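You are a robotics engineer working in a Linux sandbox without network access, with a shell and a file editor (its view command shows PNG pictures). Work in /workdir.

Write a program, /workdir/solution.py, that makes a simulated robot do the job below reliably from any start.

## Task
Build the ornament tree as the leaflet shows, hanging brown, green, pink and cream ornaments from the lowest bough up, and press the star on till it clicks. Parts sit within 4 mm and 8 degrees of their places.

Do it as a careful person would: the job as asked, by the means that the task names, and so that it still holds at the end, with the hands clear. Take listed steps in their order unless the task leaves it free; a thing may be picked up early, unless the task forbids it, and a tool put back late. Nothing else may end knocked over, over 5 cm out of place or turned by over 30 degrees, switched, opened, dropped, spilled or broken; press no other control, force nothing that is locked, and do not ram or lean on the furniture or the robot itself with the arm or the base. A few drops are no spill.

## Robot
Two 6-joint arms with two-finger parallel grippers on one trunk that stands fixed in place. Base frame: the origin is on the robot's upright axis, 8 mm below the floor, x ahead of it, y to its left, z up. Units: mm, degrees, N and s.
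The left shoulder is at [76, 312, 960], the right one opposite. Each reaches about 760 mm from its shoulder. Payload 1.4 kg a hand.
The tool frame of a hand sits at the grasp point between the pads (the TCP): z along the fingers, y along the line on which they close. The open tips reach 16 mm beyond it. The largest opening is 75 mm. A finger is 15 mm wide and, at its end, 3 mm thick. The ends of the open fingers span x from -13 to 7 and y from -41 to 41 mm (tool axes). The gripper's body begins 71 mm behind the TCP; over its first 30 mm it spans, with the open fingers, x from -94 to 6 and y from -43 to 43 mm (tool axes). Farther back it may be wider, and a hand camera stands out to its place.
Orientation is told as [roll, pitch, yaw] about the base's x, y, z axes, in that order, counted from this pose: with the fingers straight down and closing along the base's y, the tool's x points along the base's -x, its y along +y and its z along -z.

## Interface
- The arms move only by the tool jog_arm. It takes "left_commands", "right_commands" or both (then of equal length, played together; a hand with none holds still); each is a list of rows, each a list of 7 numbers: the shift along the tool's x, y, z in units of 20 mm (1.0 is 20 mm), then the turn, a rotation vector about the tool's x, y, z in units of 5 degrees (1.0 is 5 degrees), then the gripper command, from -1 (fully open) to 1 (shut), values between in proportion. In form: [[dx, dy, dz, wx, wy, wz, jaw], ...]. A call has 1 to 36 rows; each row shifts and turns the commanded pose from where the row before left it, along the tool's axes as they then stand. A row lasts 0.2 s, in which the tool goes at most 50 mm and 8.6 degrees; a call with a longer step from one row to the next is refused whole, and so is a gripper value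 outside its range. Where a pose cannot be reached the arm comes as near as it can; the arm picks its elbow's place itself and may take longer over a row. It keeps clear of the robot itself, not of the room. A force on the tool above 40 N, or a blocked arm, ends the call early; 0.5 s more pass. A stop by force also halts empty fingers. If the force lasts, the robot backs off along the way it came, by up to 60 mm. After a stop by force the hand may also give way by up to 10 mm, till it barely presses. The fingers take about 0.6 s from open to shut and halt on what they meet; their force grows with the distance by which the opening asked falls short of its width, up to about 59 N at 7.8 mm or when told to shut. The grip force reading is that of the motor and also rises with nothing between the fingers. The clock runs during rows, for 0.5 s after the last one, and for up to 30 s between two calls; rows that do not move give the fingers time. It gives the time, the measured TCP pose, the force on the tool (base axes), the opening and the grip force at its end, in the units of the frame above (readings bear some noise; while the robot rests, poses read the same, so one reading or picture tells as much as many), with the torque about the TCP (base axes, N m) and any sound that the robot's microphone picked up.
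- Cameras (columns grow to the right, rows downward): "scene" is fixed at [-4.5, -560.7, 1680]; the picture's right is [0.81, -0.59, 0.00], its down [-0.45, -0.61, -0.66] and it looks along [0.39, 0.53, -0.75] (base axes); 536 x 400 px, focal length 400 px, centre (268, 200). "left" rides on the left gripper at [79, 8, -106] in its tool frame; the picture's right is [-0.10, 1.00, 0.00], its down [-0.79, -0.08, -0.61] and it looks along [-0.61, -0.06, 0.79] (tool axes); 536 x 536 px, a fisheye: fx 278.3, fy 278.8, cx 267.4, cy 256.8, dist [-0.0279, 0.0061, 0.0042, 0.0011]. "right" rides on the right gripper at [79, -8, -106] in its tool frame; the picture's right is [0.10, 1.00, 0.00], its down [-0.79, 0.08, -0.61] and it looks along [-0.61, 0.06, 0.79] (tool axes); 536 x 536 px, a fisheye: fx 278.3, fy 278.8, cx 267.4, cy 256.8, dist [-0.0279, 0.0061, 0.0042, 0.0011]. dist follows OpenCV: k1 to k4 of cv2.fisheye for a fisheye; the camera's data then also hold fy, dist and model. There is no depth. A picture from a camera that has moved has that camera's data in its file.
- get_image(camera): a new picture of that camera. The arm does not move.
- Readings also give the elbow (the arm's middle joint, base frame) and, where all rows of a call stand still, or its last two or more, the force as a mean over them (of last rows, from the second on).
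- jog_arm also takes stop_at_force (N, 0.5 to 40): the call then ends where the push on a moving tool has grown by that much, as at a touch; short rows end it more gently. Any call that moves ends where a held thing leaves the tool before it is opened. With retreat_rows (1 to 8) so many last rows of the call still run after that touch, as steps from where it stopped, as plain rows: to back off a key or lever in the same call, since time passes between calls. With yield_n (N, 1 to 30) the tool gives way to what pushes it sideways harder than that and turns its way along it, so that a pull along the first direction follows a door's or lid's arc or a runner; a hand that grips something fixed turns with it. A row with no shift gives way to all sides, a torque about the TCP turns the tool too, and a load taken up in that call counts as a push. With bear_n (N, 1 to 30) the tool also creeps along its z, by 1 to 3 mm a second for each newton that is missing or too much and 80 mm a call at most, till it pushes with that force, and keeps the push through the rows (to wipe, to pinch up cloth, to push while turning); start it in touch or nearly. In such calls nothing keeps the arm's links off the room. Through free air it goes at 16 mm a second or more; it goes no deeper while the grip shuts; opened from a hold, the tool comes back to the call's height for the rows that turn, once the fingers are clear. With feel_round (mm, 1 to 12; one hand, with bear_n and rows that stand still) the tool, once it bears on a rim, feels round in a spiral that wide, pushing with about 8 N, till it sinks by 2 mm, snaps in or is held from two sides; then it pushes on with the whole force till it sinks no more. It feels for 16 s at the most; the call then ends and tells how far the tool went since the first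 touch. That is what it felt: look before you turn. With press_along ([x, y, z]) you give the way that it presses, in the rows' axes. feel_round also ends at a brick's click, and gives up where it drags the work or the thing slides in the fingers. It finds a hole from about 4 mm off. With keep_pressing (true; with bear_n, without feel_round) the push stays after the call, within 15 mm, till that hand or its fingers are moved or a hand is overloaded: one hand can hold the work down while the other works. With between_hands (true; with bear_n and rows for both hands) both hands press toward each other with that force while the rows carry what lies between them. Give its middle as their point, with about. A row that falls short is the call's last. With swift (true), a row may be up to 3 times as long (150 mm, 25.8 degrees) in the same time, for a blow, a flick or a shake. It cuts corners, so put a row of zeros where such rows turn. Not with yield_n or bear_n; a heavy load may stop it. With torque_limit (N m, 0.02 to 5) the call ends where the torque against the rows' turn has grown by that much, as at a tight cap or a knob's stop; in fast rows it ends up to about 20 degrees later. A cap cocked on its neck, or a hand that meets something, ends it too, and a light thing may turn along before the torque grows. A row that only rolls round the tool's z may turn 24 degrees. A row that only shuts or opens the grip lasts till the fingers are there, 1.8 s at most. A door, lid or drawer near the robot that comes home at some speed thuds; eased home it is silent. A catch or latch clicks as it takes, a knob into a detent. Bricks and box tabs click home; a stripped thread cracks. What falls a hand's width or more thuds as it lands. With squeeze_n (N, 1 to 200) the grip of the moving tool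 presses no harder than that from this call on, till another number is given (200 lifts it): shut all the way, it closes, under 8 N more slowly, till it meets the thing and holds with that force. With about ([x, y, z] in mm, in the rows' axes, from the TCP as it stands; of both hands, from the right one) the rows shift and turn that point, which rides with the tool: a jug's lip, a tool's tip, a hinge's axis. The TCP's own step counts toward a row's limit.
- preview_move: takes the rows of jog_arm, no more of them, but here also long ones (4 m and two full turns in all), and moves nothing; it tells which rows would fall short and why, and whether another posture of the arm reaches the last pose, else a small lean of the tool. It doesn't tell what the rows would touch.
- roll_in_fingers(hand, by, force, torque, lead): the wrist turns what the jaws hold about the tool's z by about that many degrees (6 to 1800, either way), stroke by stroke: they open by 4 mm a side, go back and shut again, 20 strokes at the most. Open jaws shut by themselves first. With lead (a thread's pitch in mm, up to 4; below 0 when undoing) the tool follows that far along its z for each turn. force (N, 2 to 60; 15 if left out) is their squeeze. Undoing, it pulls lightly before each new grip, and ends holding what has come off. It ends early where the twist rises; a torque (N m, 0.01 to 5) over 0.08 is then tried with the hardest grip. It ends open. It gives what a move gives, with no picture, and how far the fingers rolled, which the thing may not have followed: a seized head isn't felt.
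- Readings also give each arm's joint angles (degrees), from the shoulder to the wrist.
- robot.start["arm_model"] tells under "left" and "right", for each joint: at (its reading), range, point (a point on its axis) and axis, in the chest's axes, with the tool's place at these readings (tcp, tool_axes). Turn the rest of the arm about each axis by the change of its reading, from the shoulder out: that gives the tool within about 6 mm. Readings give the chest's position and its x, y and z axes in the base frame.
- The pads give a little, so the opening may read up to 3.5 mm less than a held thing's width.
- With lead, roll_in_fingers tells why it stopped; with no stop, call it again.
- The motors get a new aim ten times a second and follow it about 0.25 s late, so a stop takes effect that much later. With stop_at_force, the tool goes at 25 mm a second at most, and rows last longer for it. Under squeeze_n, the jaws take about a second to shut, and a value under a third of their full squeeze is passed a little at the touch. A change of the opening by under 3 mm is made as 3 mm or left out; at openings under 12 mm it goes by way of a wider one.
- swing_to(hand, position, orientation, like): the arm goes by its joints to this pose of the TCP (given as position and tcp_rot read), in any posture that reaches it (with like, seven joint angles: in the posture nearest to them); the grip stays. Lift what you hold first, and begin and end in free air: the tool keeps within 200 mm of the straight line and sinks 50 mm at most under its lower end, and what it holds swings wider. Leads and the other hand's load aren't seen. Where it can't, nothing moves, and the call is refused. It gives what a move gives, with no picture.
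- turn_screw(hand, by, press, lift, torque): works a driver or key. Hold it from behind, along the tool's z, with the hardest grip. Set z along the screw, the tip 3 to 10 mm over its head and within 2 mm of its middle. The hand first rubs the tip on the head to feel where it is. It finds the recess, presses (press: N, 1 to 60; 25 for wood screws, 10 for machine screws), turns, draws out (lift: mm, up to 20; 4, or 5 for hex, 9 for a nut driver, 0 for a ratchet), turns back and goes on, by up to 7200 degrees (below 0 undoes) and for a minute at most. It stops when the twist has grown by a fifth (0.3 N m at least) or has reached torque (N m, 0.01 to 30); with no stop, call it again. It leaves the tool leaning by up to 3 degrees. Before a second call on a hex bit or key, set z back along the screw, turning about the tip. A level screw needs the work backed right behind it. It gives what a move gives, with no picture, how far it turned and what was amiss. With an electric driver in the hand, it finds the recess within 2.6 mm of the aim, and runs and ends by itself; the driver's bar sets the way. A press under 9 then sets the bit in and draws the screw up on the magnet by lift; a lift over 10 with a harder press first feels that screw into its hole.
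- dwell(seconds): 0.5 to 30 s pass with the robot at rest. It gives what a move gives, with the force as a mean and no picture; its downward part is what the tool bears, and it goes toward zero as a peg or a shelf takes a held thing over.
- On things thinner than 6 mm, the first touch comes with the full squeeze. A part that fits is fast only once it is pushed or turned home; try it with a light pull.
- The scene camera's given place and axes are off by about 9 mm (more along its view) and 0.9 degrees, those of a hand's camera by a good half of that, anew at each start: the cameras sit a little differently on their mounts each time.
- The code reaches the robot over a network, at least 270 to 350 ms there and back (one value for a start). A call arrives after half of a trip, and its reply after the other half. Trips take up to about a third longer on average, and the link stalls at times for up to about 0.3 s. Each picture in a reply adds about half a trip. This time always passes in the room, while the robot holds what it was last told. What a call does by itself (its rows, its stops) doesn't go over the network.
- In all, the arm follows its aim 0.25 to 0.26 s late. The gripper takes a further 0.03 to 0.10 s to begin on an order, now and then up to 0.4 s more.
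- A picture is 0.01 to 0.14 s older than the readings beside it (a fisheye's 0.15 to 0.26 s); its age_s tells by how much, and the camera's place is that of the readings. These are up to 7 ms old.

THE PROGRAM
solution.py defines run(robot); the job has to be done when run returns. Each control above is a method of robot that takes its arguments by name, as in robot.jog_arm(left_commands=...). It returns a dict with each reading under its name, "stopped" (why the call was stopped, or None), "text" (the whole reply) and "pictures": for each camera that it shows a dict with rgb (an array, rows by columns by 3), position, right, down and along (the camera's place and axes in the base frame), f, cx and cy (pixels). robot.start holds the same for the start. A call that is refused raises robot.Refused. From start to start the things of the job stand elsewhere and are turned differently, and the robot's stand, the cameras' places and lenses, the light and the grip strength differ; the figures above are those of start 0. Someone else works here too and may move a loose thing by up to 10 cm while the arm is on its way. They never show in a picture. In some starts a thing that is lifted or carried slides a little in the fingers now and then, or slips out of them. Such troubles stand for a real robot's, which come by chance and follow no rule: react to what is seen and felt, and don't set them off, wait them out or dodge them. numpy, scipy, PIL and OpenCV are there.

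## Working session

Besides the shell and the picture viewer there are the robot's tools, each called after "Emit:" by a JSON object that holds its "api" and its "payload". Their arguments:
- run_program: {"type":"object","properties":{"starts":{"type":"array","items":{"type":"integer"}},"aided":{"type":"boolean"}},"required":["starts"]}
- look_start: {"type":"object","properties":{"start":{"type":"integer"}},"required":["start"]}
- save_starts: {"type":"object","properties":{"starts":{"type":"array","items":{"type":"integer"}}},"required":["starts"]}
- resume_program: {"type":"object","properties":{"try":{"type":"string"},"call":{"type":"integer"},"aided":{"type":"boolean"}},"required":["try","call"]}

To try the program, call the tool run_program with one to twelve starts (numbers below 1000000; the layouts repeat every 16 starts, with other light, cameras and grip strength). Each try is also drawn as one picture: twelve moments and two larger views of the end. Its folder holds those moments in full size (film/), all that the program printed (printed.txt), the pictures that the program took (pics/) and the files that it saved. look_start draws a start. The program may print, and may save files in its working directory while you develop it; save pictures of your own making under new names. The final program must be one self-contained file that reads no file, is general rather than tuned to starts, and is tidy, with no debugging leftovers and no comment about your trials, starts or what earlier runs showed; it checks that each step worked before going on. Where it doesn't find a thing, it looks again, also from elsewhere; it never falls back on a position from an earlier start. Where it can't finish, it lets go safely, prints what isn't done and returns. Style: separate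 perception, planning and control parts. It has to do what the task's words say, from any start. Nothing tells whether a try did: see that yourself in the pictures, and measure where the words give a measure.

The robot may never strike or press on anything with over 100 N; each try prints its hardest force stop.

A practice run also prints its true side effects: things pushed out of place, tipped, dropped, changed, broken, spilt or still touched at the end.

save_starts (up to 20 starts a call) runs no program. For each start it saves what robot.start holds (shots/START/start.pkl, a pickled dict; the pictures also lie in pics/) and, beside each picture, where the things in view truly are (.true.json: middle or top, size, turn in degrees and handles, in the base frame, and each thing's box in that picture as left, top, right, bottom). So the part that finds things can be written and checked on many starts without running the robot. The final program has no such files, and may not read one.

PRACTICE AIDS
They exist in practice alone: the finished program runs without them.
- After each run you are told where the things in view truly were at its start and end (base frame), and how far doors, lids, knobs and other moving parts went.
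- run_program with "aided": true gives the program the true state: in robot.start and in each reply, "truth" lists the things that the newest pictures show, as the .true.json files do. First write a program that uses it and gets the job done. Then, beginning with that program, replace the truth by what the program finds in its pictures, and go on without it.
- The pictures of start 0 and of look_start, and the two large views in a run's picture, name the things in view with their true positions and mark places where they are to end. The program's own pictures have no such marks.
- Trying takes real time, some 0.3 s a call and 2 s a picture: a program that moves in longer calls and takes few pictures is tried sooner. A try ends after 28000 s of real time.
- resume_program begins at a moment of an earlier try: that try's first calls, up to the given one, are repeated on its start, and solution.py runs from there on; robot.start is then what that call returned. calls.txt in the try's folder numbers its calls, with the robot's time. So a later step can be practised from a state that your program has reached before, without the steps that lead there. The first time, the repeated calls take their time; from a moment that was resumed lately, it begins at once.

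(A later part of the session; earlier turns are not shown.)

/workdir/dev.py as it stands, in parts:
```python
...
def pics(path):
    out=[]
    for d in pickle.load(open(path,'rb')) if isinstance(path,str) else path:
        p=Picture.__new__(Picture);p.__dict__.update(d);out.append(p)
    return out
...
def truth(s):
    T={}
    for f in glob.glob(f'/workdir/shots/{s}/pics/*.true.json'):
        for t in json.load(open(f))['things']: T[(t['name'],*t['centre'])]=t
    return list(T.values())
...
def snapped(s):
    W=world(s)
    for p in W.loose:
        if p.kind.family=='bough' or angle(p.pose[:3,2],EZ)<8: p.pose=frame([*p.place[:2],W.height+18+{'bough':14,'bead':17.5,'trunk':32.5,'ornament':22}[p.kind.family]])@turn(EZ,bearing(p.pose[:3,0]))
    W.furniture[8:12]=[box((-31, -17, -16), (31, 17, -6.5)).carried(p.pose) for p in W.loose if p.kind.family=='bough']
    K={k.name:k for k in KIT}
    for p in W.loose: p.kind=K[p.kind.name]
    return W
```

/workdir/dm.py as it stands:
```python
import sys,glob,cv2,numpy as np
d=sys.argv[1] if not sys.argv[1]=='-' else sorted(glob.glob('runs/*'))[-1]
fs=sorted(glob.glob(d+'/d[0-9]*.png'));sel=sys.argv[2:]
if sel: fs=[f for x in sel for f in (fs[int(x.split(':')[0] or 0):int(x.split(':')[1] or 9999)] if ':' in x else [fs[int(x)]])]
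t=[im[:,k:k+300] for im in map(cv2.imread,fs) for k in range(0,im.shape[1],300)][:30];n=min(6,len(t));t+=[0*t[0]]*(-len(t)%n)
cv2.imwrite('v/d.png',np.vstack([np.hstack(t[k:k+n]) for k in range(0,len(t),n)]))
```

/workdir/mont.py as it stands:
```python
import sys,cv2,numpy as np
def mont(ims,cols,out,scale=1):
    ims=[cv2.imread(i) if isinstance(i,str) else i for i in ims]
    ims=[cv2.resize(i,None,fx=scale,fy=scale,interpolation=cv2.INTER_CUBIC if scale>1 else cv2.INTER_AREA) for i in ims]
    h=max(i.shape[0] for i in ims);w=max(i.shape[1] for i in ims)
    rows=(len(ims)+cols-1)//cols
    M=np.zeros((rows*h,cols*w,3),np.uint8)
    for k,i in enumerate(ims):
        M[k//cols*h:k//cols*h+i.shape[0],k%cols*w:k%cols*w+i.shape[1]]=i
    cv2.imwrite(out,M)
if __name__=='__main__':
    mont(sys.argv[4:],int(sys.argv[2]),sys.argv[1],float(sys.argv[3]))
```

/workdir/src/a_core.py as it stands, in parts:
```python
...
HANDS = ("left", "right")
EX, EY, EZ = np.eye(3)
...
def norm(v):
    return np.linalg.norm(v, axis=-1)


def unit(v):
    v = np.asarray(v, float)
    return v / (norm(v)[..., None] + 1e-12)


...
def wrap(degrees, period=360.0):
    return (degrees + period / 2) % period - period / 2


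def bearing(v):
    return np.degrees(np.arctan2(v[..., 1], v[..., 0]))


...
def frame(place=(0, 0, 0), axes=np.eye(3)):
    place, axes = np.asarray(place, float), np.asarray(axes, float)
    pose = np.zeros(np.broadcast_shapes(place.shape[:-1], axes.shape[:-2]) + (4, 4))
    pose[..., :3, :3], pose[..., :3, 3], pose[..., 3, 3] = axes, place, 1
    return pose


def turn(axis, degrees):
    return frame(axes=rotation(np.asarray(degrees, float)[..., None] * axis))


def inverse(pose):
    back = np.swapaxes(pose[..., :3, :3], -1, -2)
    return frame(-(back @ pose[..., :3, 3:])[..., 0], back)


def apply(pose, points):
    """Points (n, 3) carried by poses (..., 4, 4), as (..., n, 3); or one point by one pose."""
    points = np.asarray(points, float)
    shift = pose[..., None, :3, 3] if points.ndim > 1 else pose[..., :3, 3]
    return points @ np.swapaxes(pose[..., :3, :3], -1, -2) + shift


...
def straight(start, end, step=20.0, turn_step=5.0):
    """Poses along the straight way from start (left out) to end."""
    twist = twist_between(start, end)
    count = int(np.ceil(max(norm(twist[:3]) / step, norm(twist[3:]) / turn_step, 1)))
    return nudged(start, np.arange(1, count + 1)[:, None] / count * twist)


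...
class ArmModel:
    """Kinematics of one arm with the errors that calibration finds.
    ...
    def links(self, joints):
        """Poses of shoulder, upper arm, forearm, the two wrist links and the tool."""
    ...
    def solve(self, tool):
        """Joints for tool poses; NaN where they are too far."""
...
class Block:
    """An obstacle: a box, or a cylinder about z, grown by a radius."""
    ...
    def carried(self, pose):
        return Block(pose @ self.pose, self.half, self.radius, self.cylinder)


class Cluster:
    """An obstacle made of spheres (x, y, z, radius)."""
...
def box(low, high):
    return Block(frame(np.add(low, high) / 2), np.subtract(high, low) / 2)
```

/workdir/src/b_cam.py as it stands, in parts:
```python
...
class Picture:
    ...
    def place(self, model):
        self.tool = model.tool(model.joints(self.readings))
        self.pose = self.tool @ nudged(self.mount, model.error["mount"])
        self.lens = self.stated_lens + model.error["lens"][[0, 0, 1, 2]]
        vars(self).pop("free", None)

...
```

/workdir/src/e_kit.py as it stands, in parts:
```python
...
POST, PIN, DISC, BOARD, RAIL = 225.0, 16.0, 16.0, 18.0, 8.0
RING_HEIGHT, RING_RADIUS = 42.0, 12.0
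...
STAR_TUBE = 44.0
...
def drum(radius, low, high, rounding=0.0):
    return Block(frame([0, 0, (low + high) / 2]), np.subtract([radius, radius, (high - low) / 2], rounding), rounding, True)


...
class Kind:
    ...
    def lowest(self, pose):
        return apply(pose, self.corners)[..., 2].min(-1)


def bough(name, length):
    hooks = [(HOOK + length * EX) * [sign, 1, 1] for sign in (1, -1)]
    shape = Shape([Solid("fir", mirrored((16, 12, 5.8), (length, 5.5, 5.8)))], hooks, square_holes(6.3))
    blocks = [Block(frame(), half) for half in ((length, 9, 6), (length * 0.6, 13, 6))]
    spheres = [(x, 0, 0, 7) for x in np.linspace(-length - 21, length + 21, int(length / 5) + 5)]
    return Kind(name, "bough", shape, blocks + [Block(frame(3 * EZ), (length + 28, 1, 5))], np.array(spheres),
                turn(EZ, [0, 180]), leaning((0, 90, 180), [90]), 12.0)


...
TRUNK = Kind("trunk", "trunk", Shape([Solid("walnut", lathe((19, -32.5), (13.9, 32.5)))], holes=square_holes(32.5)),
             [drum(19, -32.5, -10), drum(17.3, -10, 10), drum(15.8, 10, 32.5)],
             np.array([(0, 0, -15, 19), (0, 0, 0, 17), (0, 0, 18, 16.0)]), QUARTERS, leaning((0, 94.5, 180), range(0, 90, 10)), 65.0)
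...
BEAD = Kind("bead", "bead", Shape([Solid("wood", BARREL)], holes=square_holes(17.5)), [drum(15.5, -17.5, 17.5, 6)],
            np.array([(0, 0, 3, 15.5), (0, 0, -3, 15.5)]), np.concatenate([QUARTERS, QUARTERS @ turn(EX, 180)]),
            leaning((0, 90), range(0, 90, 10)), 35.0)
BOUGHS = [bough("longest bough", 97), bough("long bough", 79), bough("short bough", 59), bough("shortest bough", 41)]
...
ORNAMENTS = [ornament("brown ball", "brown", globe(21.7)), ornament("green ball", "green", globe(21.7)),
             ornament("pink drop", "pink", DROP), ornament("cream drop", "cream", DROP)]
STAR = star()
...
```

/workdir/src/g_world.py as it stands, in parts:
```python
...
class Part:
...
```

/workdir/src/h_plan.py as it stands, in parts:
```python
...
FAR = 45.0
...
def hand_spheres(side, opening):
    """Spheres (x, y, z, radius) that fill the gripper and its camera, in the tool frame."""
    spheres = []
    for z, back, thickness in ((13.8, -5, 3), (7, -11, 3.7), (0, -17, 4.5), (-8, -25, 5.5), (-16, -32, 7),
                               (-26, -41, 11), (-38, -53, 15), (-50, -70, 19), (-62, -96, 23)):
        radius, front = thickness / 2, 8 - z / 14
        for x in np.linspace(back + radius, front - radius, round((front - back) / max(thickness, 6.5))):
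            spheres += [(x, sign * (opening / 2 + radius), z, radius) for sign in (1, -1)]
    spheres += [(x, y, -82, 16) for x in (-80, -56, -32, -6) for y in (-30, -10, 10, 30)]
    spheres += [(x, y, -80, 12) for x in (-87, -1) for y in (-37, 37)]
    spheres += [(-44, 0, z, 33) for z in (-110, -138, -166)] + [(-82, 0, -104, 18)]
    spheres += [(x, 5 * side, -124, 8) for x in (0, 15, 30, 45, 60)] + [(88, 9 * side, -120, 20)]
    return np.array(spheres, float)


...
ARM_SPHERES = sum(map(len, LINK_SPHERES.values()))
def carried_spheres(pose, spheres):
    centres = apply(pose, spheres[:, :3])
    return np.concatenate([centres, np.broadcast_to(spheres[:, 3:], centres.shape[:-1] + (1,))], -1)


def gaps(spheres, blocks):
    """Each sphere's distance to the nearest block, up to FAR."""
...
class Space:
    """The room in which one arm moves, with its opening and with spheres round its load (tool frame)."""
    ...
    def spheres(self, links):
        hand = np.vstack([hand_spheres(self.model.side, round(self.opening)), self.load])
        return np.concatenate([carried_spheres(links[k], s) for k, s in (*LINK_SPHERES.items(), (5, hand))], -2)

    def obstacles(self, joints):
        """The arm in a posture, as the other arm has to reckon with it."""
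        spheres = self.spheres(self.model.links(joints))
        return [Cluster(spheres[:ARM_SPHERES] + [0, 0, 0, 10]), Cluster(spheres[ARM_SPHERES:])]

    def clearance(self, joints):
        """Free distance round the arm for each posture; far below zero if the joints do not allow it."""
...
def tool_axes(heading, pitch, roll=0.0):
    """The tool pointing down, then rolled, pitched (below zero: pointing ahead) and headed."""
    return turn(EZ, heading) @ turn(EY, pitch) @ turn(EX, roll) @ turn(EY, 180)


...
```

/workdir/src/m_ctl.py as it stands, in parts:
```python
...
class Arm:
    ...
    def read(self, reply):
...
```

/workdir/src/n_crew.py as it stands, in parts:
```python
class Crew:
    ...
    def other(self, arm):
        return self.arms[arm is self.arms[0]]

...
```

View /workdir/v/d.png

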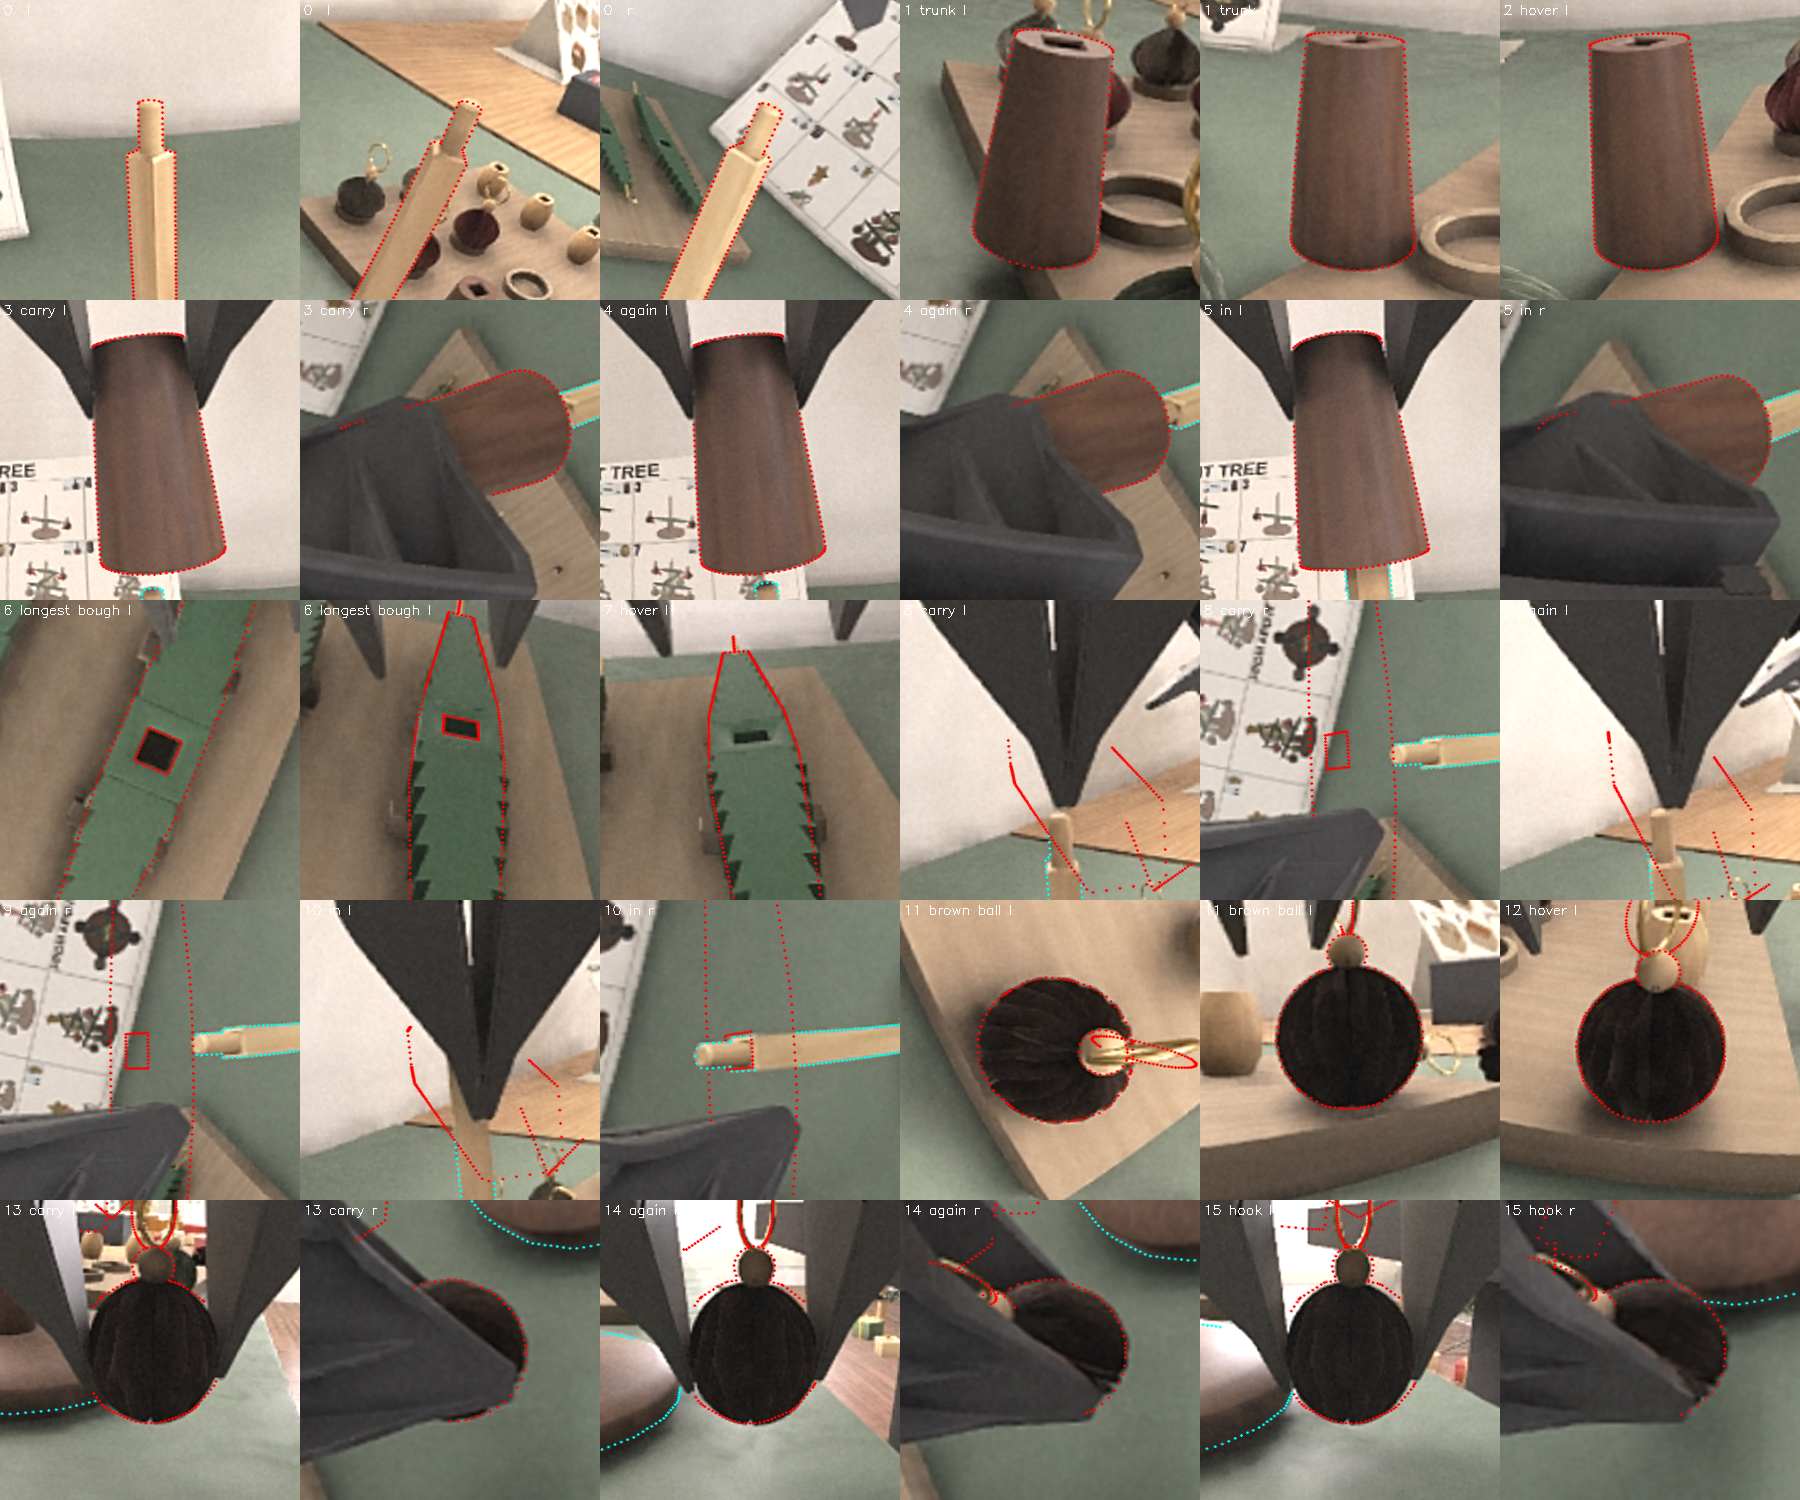

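```bash
cd /workdir && ls runs/010_start13; head -c 600 runs/010_start13/calls.txt; cat > t4.py <<'EOF'
exec(open('dev.py').read())
import collections
D=collections.defaultdict(set)
for s in range(16):
    for t in truth(s): D[t['name']].add(tuple(t['size']))
for k,v in D.items(): print(k,v)
P=pics('runs/010_start13/pics.pkl');print(len(P))
im=[cv2.resize(cv2.convertScaleAbs(P[i].rgb[::-1,::-1,::-1],alpha=1.6)[130:530,70:470],None,fx=2,fy=2,interpolation=cv2.INTER_CUBIC) for i in (12,13,22,24)]
cv2.imwrite('v/a.png',np.vstack([np.hstack(im[:2]),np.hstack(im[2:])]))
EOF
python3 t4.py
```

```text
calls.txt
d000.png
d001.png
d002.png
d003.png
d004.png
d005.png
d006.png
d007.png
d008.png
d009.png
d010.png
d011.png
d012.png
d013.png
d014.png
d015.png
film
film.png
log.txt
pics
pics.pkl
printed.txt
solution.py
watchdog.txt
1 1.7 s jog_arm
2 3.6 s jog_arm
3 5.6 s jog_arm
4 7.7 s jog_arm
5 11.2 s jog_arm
6 11.5 s get_image
7 14.3 s jog_arm
8 14.6 s get_image
9 20.0 s jog_arm
10 20.3 s get_image
11 27.0 s jog_arm
12 31.4 s jog_arm
13 31.8 s get_image
14 35.6 s jog_arm
15 35.9 s get_image
16 37.9 s jog_arm
17 39.6 s jog_arm
18 39.9 s get_image
19 42.3 s jog_arm
20 43.4 s jog_arm
21 45.2 s jog_arm
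22 47.2 s jog_arm
23 51.6 s jog_arm
24 56.7 s jog_arm
25 57.0 s get_image
26 57.5 s get_image
27 59.4 s jog_arm
28 59.7 s get_image
29 60.2 s get_image
30 60.9 s get_image
31 61.3 s get_image
32 63.7 s jog_arm
33 66.6 s jogornament tree stand {(160.0, 160.0, 257.0)}
turned trunk {(38.0, 38.0, 65.0)}
longest fir bough {(250.0, 26.0, 14.0)}
little brown paper ball {(44.0, 44.0, 77.0)}
trunk bead {(31.0, 31.0, 35.0)}
long fir bough {(214.0, 26.0, 14.0)}
little green paper ball {(44.0, 44.0, 77.0)}
short fir bough {(174.0, 25.0, 14.0)}
little pink paper drop {(44.0, 44.0, 77.0)}
shortest fir bough {(138.0, 24.0, 14.0)}
little cream paper drop {(44.0, 44.0, 77.0)}
30
```

View /workdir/v/a.png

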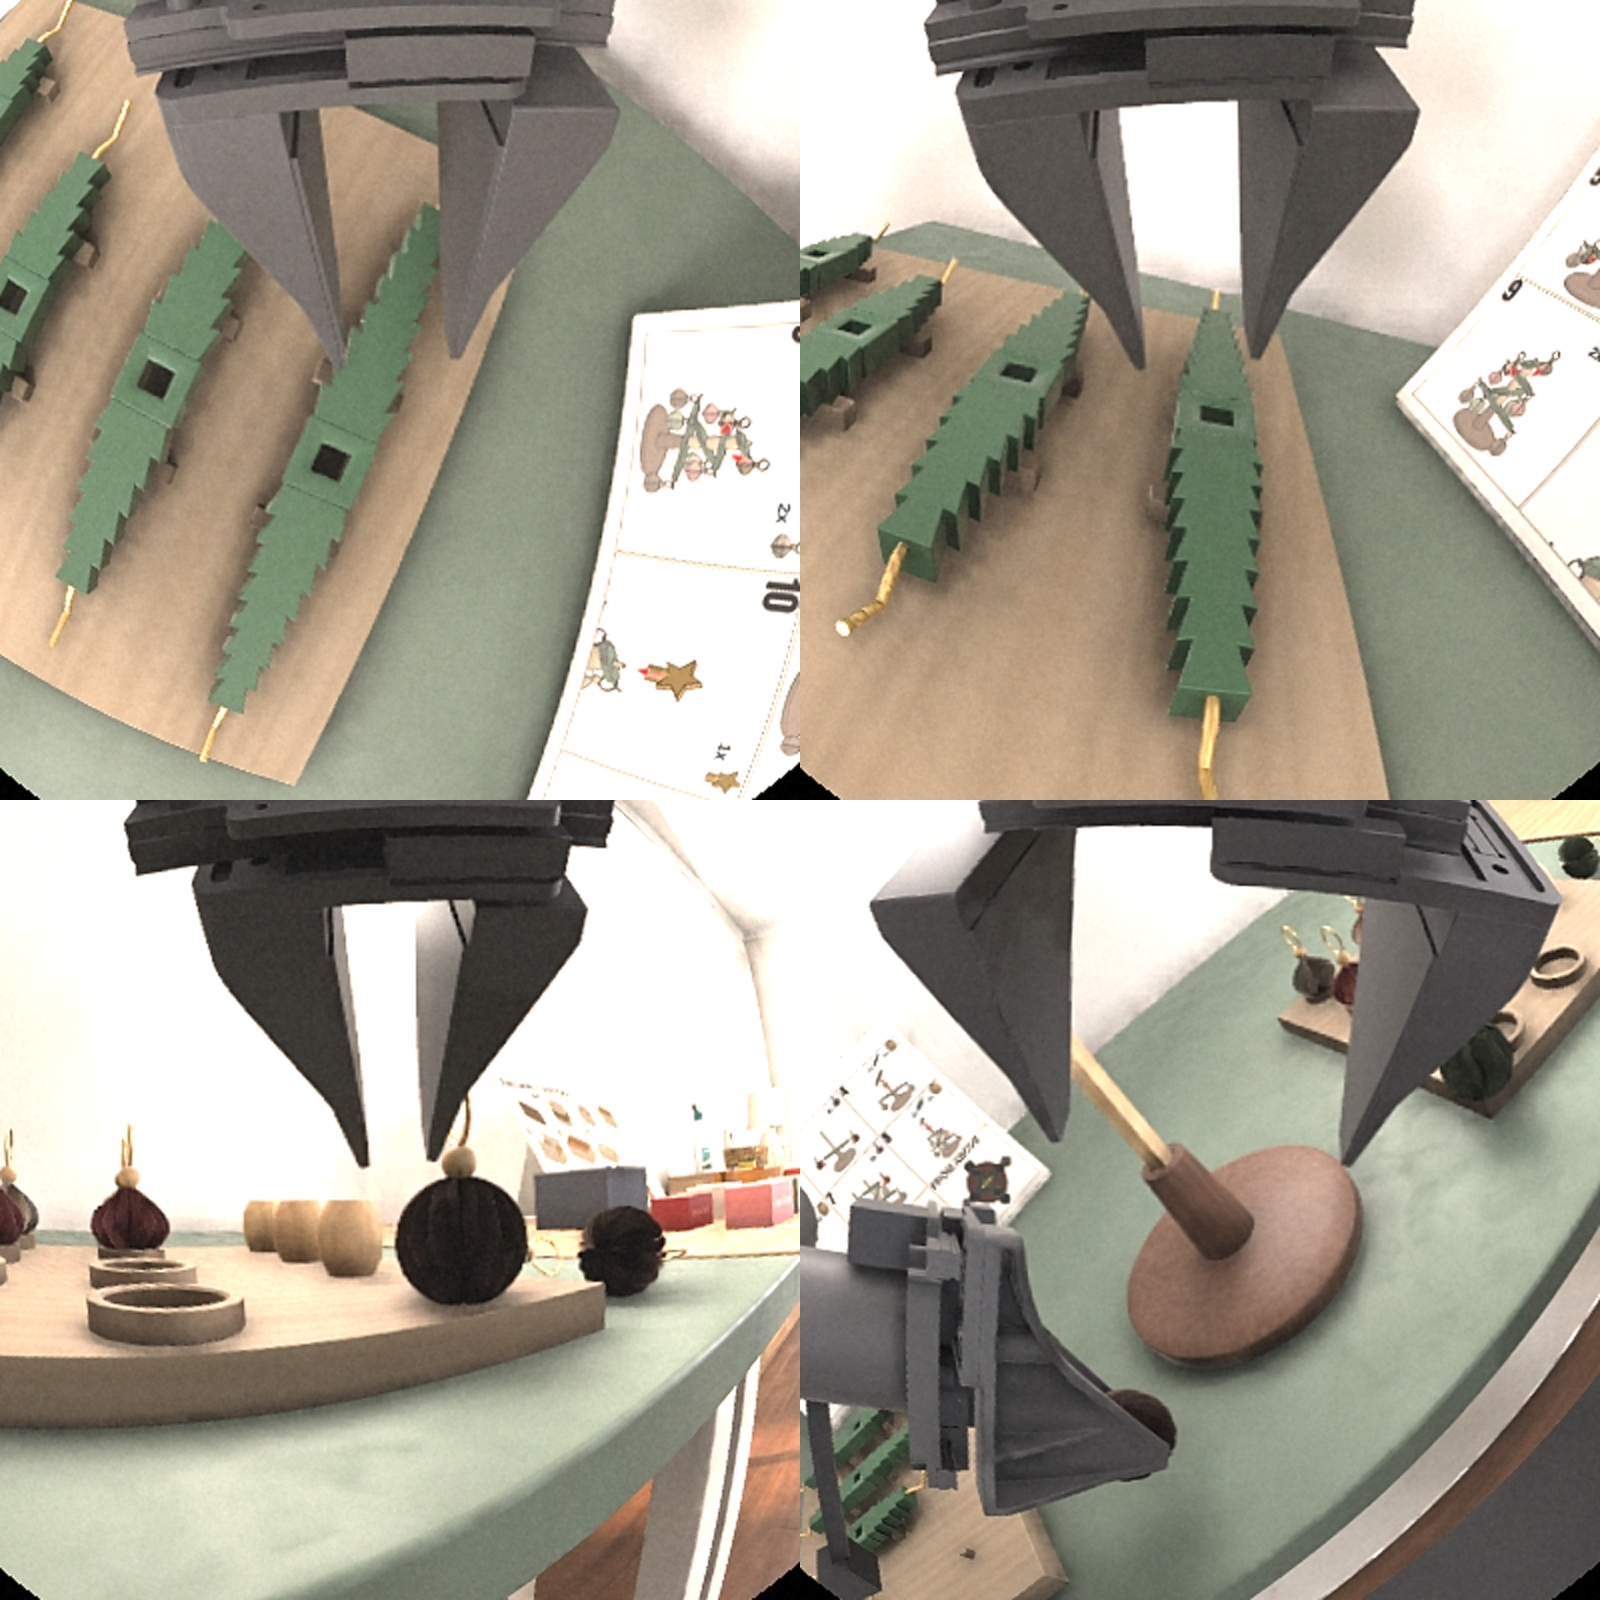

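```bash
cd /workdir
cat > src/i_grasp.py <<'EOF'
# =============================================================================
# Planning: grasps, hand-overs and places
# =============================================================================

SPARE = 14.0
HOVER = 12.0
APPROACH = 45.0


@dataclass
class Grasps:
    """Tool poses in a part's frame, the widths that they grip, and how good they are for carrying and for placing."""

    tool: np.ndarray
    width: np.ndarray
    carrying: np.ndarray
    placing: np.ndarray

    def __getitem__(self, index):
        return Grasps(self.tool[index], self.width[index], self.carrying[index], self.placing[index])


def hand_gaps(side, tools, openings, blocks):
    """The least distance from the blocks of a hand at each of the tool poses."""
    least, steps = np.zeros(len(tools)), np.round(openings / 2) * 2
    for opening in np.unique(steps):
        least[steps == opening] = gaps(carried_spheres(tools[steps == opening], hand_spheres(side, opening)), blocks).min(-1)
    return least


@cache
def grasps_for(kind, count=6000):
    """Random grasps of a kind of part, in which the hand touches it only with the pads."""
    random = np.random.default_rng(0)
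    spin, depth, flat = random.uniform(0, 360, count), random.uniform(2, 7, count), random.random(count) < 0.35
    spot, (slant, carrying, placing) = np.zeros((count, 3)), np.zeros((3, count))
    if kind.family == "bough":
        length = kind.shape.wires[0][0, 0]
        spot[:, 0] = random.triangular(8 - length, 0, length - 8, count)
        askew = random.uniform(-40, 40, count) * ~flat * (random.random(count) < 0.5)
        spin, slant, depth = random.choice([0, 180], count), askew + flat * random.choice([-90, 90], count), depth + 4 * ~flat
        width = np.where(flat, 12, np.interp(abs(spot[:, 0]), [16, length], [25, 13]))
        carrying = -abs(spot[:, 0]) / 80 - abs(askew) / 15
        placing = np.where(askew != 0, -np.inf, -abs(spot[:, 0]) / 40)
    elif kind.family == "trunk":
        spot[:, 2] = random.uniform(-18, 23, count)
        width, carrying = 34 - 0.16 * spot[:, 2], -abs(spot[:, 2]) / 60
    elif kind.family == "bead":
        width = np.full(count, 31.0)
    elif kind.family == "star":
        spot[:, 2] = np.where(flat, random.uniform(0, 8, count), random.uniform(-40, -32, count))
        spin = random.choice([0, 180], count) + ~flat * random.normal(90, 25, count)
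        width, depth, placing = np.where(flat, 10.0, 20.0), depth + 4, np.where(flat, 0, -np.inf)
    else:
        slant, width = random.normal(0, 4 if "drop" in kind.name else 30, count), np.full(count, 44.0)
        carrying = -abs(slant) / 90
    tool = frame(spot) @ turn(EZ, spin) @ turn(EX, slant) @ turn(EY, random.uniform(0, 360, count)) @ frame(-depth[:, None] * EZ)
    return Grasps(tool, width, carrying - (depth / 16) ** 2, placing)[hand_gaps(1, tool, width + 6, kind.blocks) > 0]


def lifted(tool, heights):
    """The tool drawn upward within the plane of its fingers."""
    closing = tool[..., :3, 1]
    return frame(np.asarray(heights, float)[:, None] * unit(EZ - closing * closing[..., 2:])[..., None, :]) @ tool[..., None, :, :]


def withdrawn(tool, distances):
    return tool[..., None, :, :] @ frame(-np.asarray(distances, float)[:, None] * EZ)


def ease(model, legs, wanted, strict=True):
    """How easily an arm runs through legs (tool poses by grasp, openings, blocks), for the wanted grasps."""
    least_slack, least_room = (5, 1) if strict else (1.5, -2)
    slack, room = np.where(wanted, 99.0, -99.0), np.full(len(wanted), FAR)
    for tools, _, _ in legs:
        left = slack > least_slack
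        slack[left] = np.minimum(slack[left], model.slack(model.solve(tools[left])).min(-1))
    for tools, openings, blocks in legs:
        steps = np.round(openings / 4) * 4
        for k, opening in itertools.product(range(tools.shape[1]), np.unique(steps)):
            left = (slack > least_slack) & (room > least_room) & (steps == opening)
            if left.any():
                room[left] = np.minimum(room[left], Space(model, blocks, opening).clearance(model.solve(tools[left, k])))
    merit = -5 / np.maximum(slack, 1) - 3 / np.maximum(room + 1, 1)
    return np.where((slack > least_slack) & (room > least_room), merit, -np.inf)


def varied(tools, merit, count, apart=25.0):
    """Indices of the best tool poses that differ clearly from each other."""
    merit, chosen = merit.copy(), []
    marks = apply(tools, np.array([[0, 0, 0], [0, 0, -70], [70, 0, -70]]))
    while len(chosen) < count and merit.max() > -np.inf:
        chosen.append(merit.argmax())
        merit[norm(marks - marks[chosen[-1]]).max(-1) < apart] = -np.inf
    return np.array(chosen, int)


@dataclass(eq=False)
class Step:
    """One part's way onto the tree, as its poses in the stand's frame."""

    kind: Kind
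    way: np.ndarray


def hook_way(limb):
    """An ornament's poses in a bough's frame: before the hook's tip, round its dip, and hanging."""
    _, dip, tip = limb.shape.wires[0]
    return frame(np.array([tip + [HOVER, 0, -1], dip + [1, 0, 3], dip - (RING_RADIUS - 2) * EZ]) - RING_HEIGHT * EZ)


def leaflet_stages():
    """The leaflet's stages in their order; the steps within a stage may be taken in any order."""
    stages, height = [], -POST
    for level, (limb, trinket) in enumerate(zip(BOUGHS, ORNAMENTS)):
        for kind in (BEAD if level else TRUNK, limb):
            way = frame((np.array([[PIN + HOVER], [0], [height]]) + kind.height / 2) * EZ) @ turn(EZ, 90 * level)
            stages.append([Step(kind, way)])
            height += kind.height
        stages.append([Step(trinket, way[-1] @ end @ hook_way(limb)) for end in limb.alike])
    return stages + [[Step(STAR, frame((np.array([[PIN + HOVER], [PIN], [0]]) + STAR_TUBE) * EZ))]]


@dataclass
class Meeting:
    """A hand-over: the giver's posture and the taker's grasp."""

    merit: float
    joints: np.ndarray
    grasp: Grasps


class Planner:
    """Finds how a part gets to one of the steps' places: in one hand, or passed from hand to hand."""

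    def __init__(self, models, steps, stand, blocks, table, random):
        self.models, self.kind, self.blocks, self.table, self.random = models, steps[0].kind, blocks, table, random
        self.grasps = grasps_for(self.kind)
        self.ways = [(step, alike, stand @ step.way @ alike) for step in steps for alike in self.kind.alike]
        self.placeable, self.offers = cache(self.placeable), cache(self.offers)

    def partner(self, model):
        return self.models[model is self.models[0]]

    def placing(self, model, grasps, strict=True):
        """The merit, by way and grasp, of taking the part along the way and letting go of it."""
        merits = []
        for _, _, way in self.ways:
            dense = np.concatenate([way[:1]] + [straight(a, b, 25) for a, b in itertools.pairwise(way)])[::-1]
            leaving = withdrawn(way[-1] @ grasps.tool, [0, 15, 30, APPROACH])
            legs = [(dense @ grasps.tool[:, None], grasps.width, self.blocks),
                    (leaving, grasps.width + SPARE, self.blocks + Part(self.kind, way[-1]).blocks)]
            merits.append(grasps.placing + ease(model, legs, grasps.placing > -np.inf, strict))
        return np.array(merits)

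    def placeable(self, model):
        return self.grasps.carrying + self.placing(model, self.grasps).max(0)

    def way_for(self, model, grasp):
        """The best step, and turn of the part, for an arm that holds it like this; None if there is none."""
        merits = self.placing(model, grasp, strict=False)[:, 0]
        return self.ways[merits.argmax()][:2] if merits.max() > -np.inf else None

    def offers(self, model, count=2500):
        """Postures in which an arm may hold a part out to the other one, and their merits."""
        places = self.random.uniform([300, -130, 880], [540, 130, 1160], (count, 3))
        pitch, roll, spin = self.random.uniform([-135, -80, -112], [0, 80, 112], (count, 3)).T
        joints = model.solve(frame(places) @ tool_axes(bearing(places - model.base[:3, 3]), pitch, roll) @ turn(EZ, spin))
        inland = (self.table.half - abs(apply(inverse(self.table.pose), places)))[:, :2].min(1)
        merit = -5 / np.maximum(model.slack(joints), 1) + np.minimum(inland - 200, 0) / 150 - (places[:, 2] - 880) / 600
        good = Space(model, self.blocks).clearance(joints) > 25
        return joints[good], merit[good]

    def finger_room(self, giver, held, taken):
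        """The least gap between the two hands as the taker comes in and the giver draws back."""
        between, room = inverse(held.tool) @ taken.tool, FAR
        for opening, back, ahead in ((0, 0, (0, 20, APPROACH)), (SPARE, 0, (0,)), (SPARE, 20, (0,)), (SPARE, APPROACH, (0,))):
            hand = [Cluster(carried_spheres(frame(-back * EZ), hand_spheres(giver.side, round(held.width[0] + opening))))]
            for distance in ahead:
                tools = between @ frame(-distance * EZ)
                room = np.minimum(room, hand_gaps(-giver.side, tools, taken.width + SPARE - opening, hand))
        return room

    def meetings(self, giver, held, merit):
        """Hand-overs from a grasp to grasps of the other hand with the given merits, the better ones first."""
        taker, (postures, offer_merit) = self.partner(giver), self.offers(giver)
        chosen = varied(self.grasps.tool, merit, 250, 12)
        room = self.finger_room(giver, held, self.grasps[chosen])
        chosen, merit = chosen[room > 4], merit[chosen[room > 4]] - 6 / room[room > 4]
        load = carried_spheres(inverse(held.tool[0]), self.kind.spheres)
        parts, giving = giver.tool(postures) @ inverse(held.tool[0]), Space(giver, self.blocks, held.width[0], load)
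        for k in varied(self.grasps.tool[chosen], merit, 40) if len(chosen) else ():
            taken = self.grasps[chosen[k:k + 1]]
            tools = withdrawn(parts @ taken.tool[0], [0, APPROACH])
            slack = taker.slack(taker.solve(tools)).min(-1)
            total = np.where(slack > 8, merit[k] + offer_merit - 5 / np.maximum(slack, 1), -np.inf)
            for p in np.argsort(-total)[:min(5, np.count_nonzero(slack > 8))]:
                taking, joints = Space(taker, self.blocks), taker.solve(tools[p])
                spheres, (links, hand) = taking.spheres(taker.links(joints)), giving.obstacles(postures[p])
                leaving = giver.solve(withdrawn(giver.tool(postures[p]), [0, APPROACH]))
                if min(giving.clearance(leaving).min(), taking.clearance(joints).min(),
                       gaps(spheres, [links]).min(), gaps(spheres[:, :ARM_SPHERES], [hand]).min()) > 18:
                    yield Meeting(total[p], postures[p], taken)
                    break

    def meeting(self, giver, held, twice=True):
        """The best hand-over after which the taker can place the part, or else pass it back for that."""
        taker = self.partner(giver)
        found = list(itertools.islice(self.meetings(giver, held, self.placeable(taker)), 4))
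        if twice and not found:
            for meeting in itertools.islice(self.meetings(giver, held, self.grasps.carrying + self.grasps.placing), 8):
                if second := self.meeting(taker, meeting.grasp, twice=False):
                    found.append(Meeting(meeting.merit + second.merit, meeting.joints, meeting.grasp))
        return max(found, key=lambda meeting: meeting.merit, default=None)

    def picking(self, model, part):
        floor = drum(70, -20, 0).carried(frame([*part.place[:2], part.kind.lowest(part.pose)]))
        tools, width, blocks = lifted(part.pose @ self.grasps.tool, [0, 20, APPROACH]), self.grasps.width, self.blocks + [floor]
        return ease(model, [(tools, width + SPARE, blocks), (tools[:, :1], width, blocks)], width > 0)

    def pick(self, part):
        """(merit, arm model, grasp) for taking up a loose part with as few hand-overs as may be; None if there is none."""
        picking = {model: self.picking(model, part) for model in self.models}
        direct = {model: merit + self.placeable(model) for model, merit in picking.items() if merit.max() > -np.inf}
        options = [(merit.max(), model, merit.argmax()) for model, merit in direct.items() if merit.max() > -np.inf]
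        for twice in (False, True):
            if max((merit for merit, _, _ in options), default=-np.inf) > (-np.inf if twice else -5):
                break
            for model, merit in picking.items():
                for k in varied(self.grasps.tool, merit + self.grasps.carrying, 2 if twice else 6):
                    if meeting := self.meeting(model, self.grasps[[k]], twice):
                        options.append((merit[k] + self.grasps.carrying[k] + meeting.merit, model, k))
        if options:
            merit, model, k = max(options, key=lambda option: option[0])
            return merit, model, self.grasps[[k]]


EOF
python3 - <<'EOF'
p='src/h_plan.py';s=open(p).read()
s=s.replace("(x, y, -82, 16)","(x, y, -83, 18)").replace("(x, y, -80, 12)","(x, y, -80, 15)").replace("(-44, 0, z, 33)","(-44, 0, z, 37)").replace("(-82, 0, -104, 18)","(-82, 0, -104, 21)").replace("-124, 8)","-124, 11)").replace("-120, 20)]","-120, 24)]")
open(p,'w').write(s)
p='src/e_kit.py';s=open(p).read()
s=s.replace("""    blocks = [Block(frame(), half) for half in ((length, 9, 6), (length * 0.6, 13, 6))]
""","""    blocks = [Block(frame(), (16 + share * (length - 16), 14 - 6.5 * share, 6)) for share in (0.25, 0.5, 0.75, 1)]
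""")
open(p,'w').write(s)
p='dev.py';s=open(p).read()
s=s.replace("    W.furniture[8:12]=[box((-31, -17, -16), (31, 17, -6.5)).carried(p.pose) for p in W.loose if p.kind.family=='bough']\n","    if len(W.furniture)>16: W.furniture[8:12]=[]\n")
open(p,'w').write(s)
EOF
cat > t2.py <<'EOF'
exec(open('dev.py').read())
M=[ArmModel(h) for h in HANDS];rng=np.random.default_rng(0);N={1:'L',-1:'R'}
for s in map(int,sys.argv[1:]):
  for yaw in (0,90):
    W=snapped(s);t0=time.time();W.stand=frame(W.stand[:3,3])@turn(EZ,yaw+[t for t in truth(s) if 'stand' in t['name']][0]['yaw']);out=[]
    for stage in leaflet_stages():
      while stage:
        k=stage[0].kind;parts=[p for p in W.loose if p.kind is k];st=stage[0];r='none'
        if parts:
            p=parts[0];P=Planner(M,stage,W.stand,W.blocks(p),W.table,rng);o=P.pick(p);W.loose.remove(p)
            if o:
                mer,m,g=o;r=N[m.side]
                for _ in range(3):
                    w=P.way_for(m,g)
                    if w: st=w[0];break
                    me=P.meeting(m,g);m=P.partner(m);g=me.grasp;r+=N[m.side]
                r+='f'*(k.family=='bough' and bool(g.width[0]==12))+f'{-mer:.0f}'
            else: r='XXX('+''.join(N[m.side] for m in M if P.picking(m,p).max()>-99)+'/'+''.join(N[m.side] for m in M if P.placeable(m).max()>-99)+')'
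        stage.remove(st);W.built.append(Part(k,st.way[-1]));out.append(k.family[:2]+':'+r)
    print(s,round(time.time()-t0),round(wrap(bearing(W.stand[:3,0]),180)),*out,flush=True)
EOF
cat par.sh; timeout 300 python3 t2.py 12
```

```text
#!/bin/bash
# par.sh script : runs it on layouts 0..15 in two processes
timeout ${2:-560} python3 $1 0 1 2 3 4 5 6 7 > o1 2>&1 & timeout ${2:-560} python3 $1 8 9 10 11 12 13 14 15 > o2 2>&1; wait; cat o1 o2
12 28 70 tr:R3 bo:XXX(/LR) or:R2 or:L3 be:RL3 bo:XXX(/LR) or:L1 or:XXX(LR/) be:RL3 bo:LRf6 or:L2 or:R2 be:RL4 bo:LRf5 or:L2 or:RLR6 st:XXX(/R)
12 25 -20 tr:R3 bo:XXX(/LR) or:L2 or:XXX(LR/) be:RL3 bo:XXX(/LR) or:R1 or:L3 be:RL3 bo:LRf6 or:L2 or:XXX(LR/) be:RL3 bo:LR5 or:R2 or:L2 st:XXX(/L)
```

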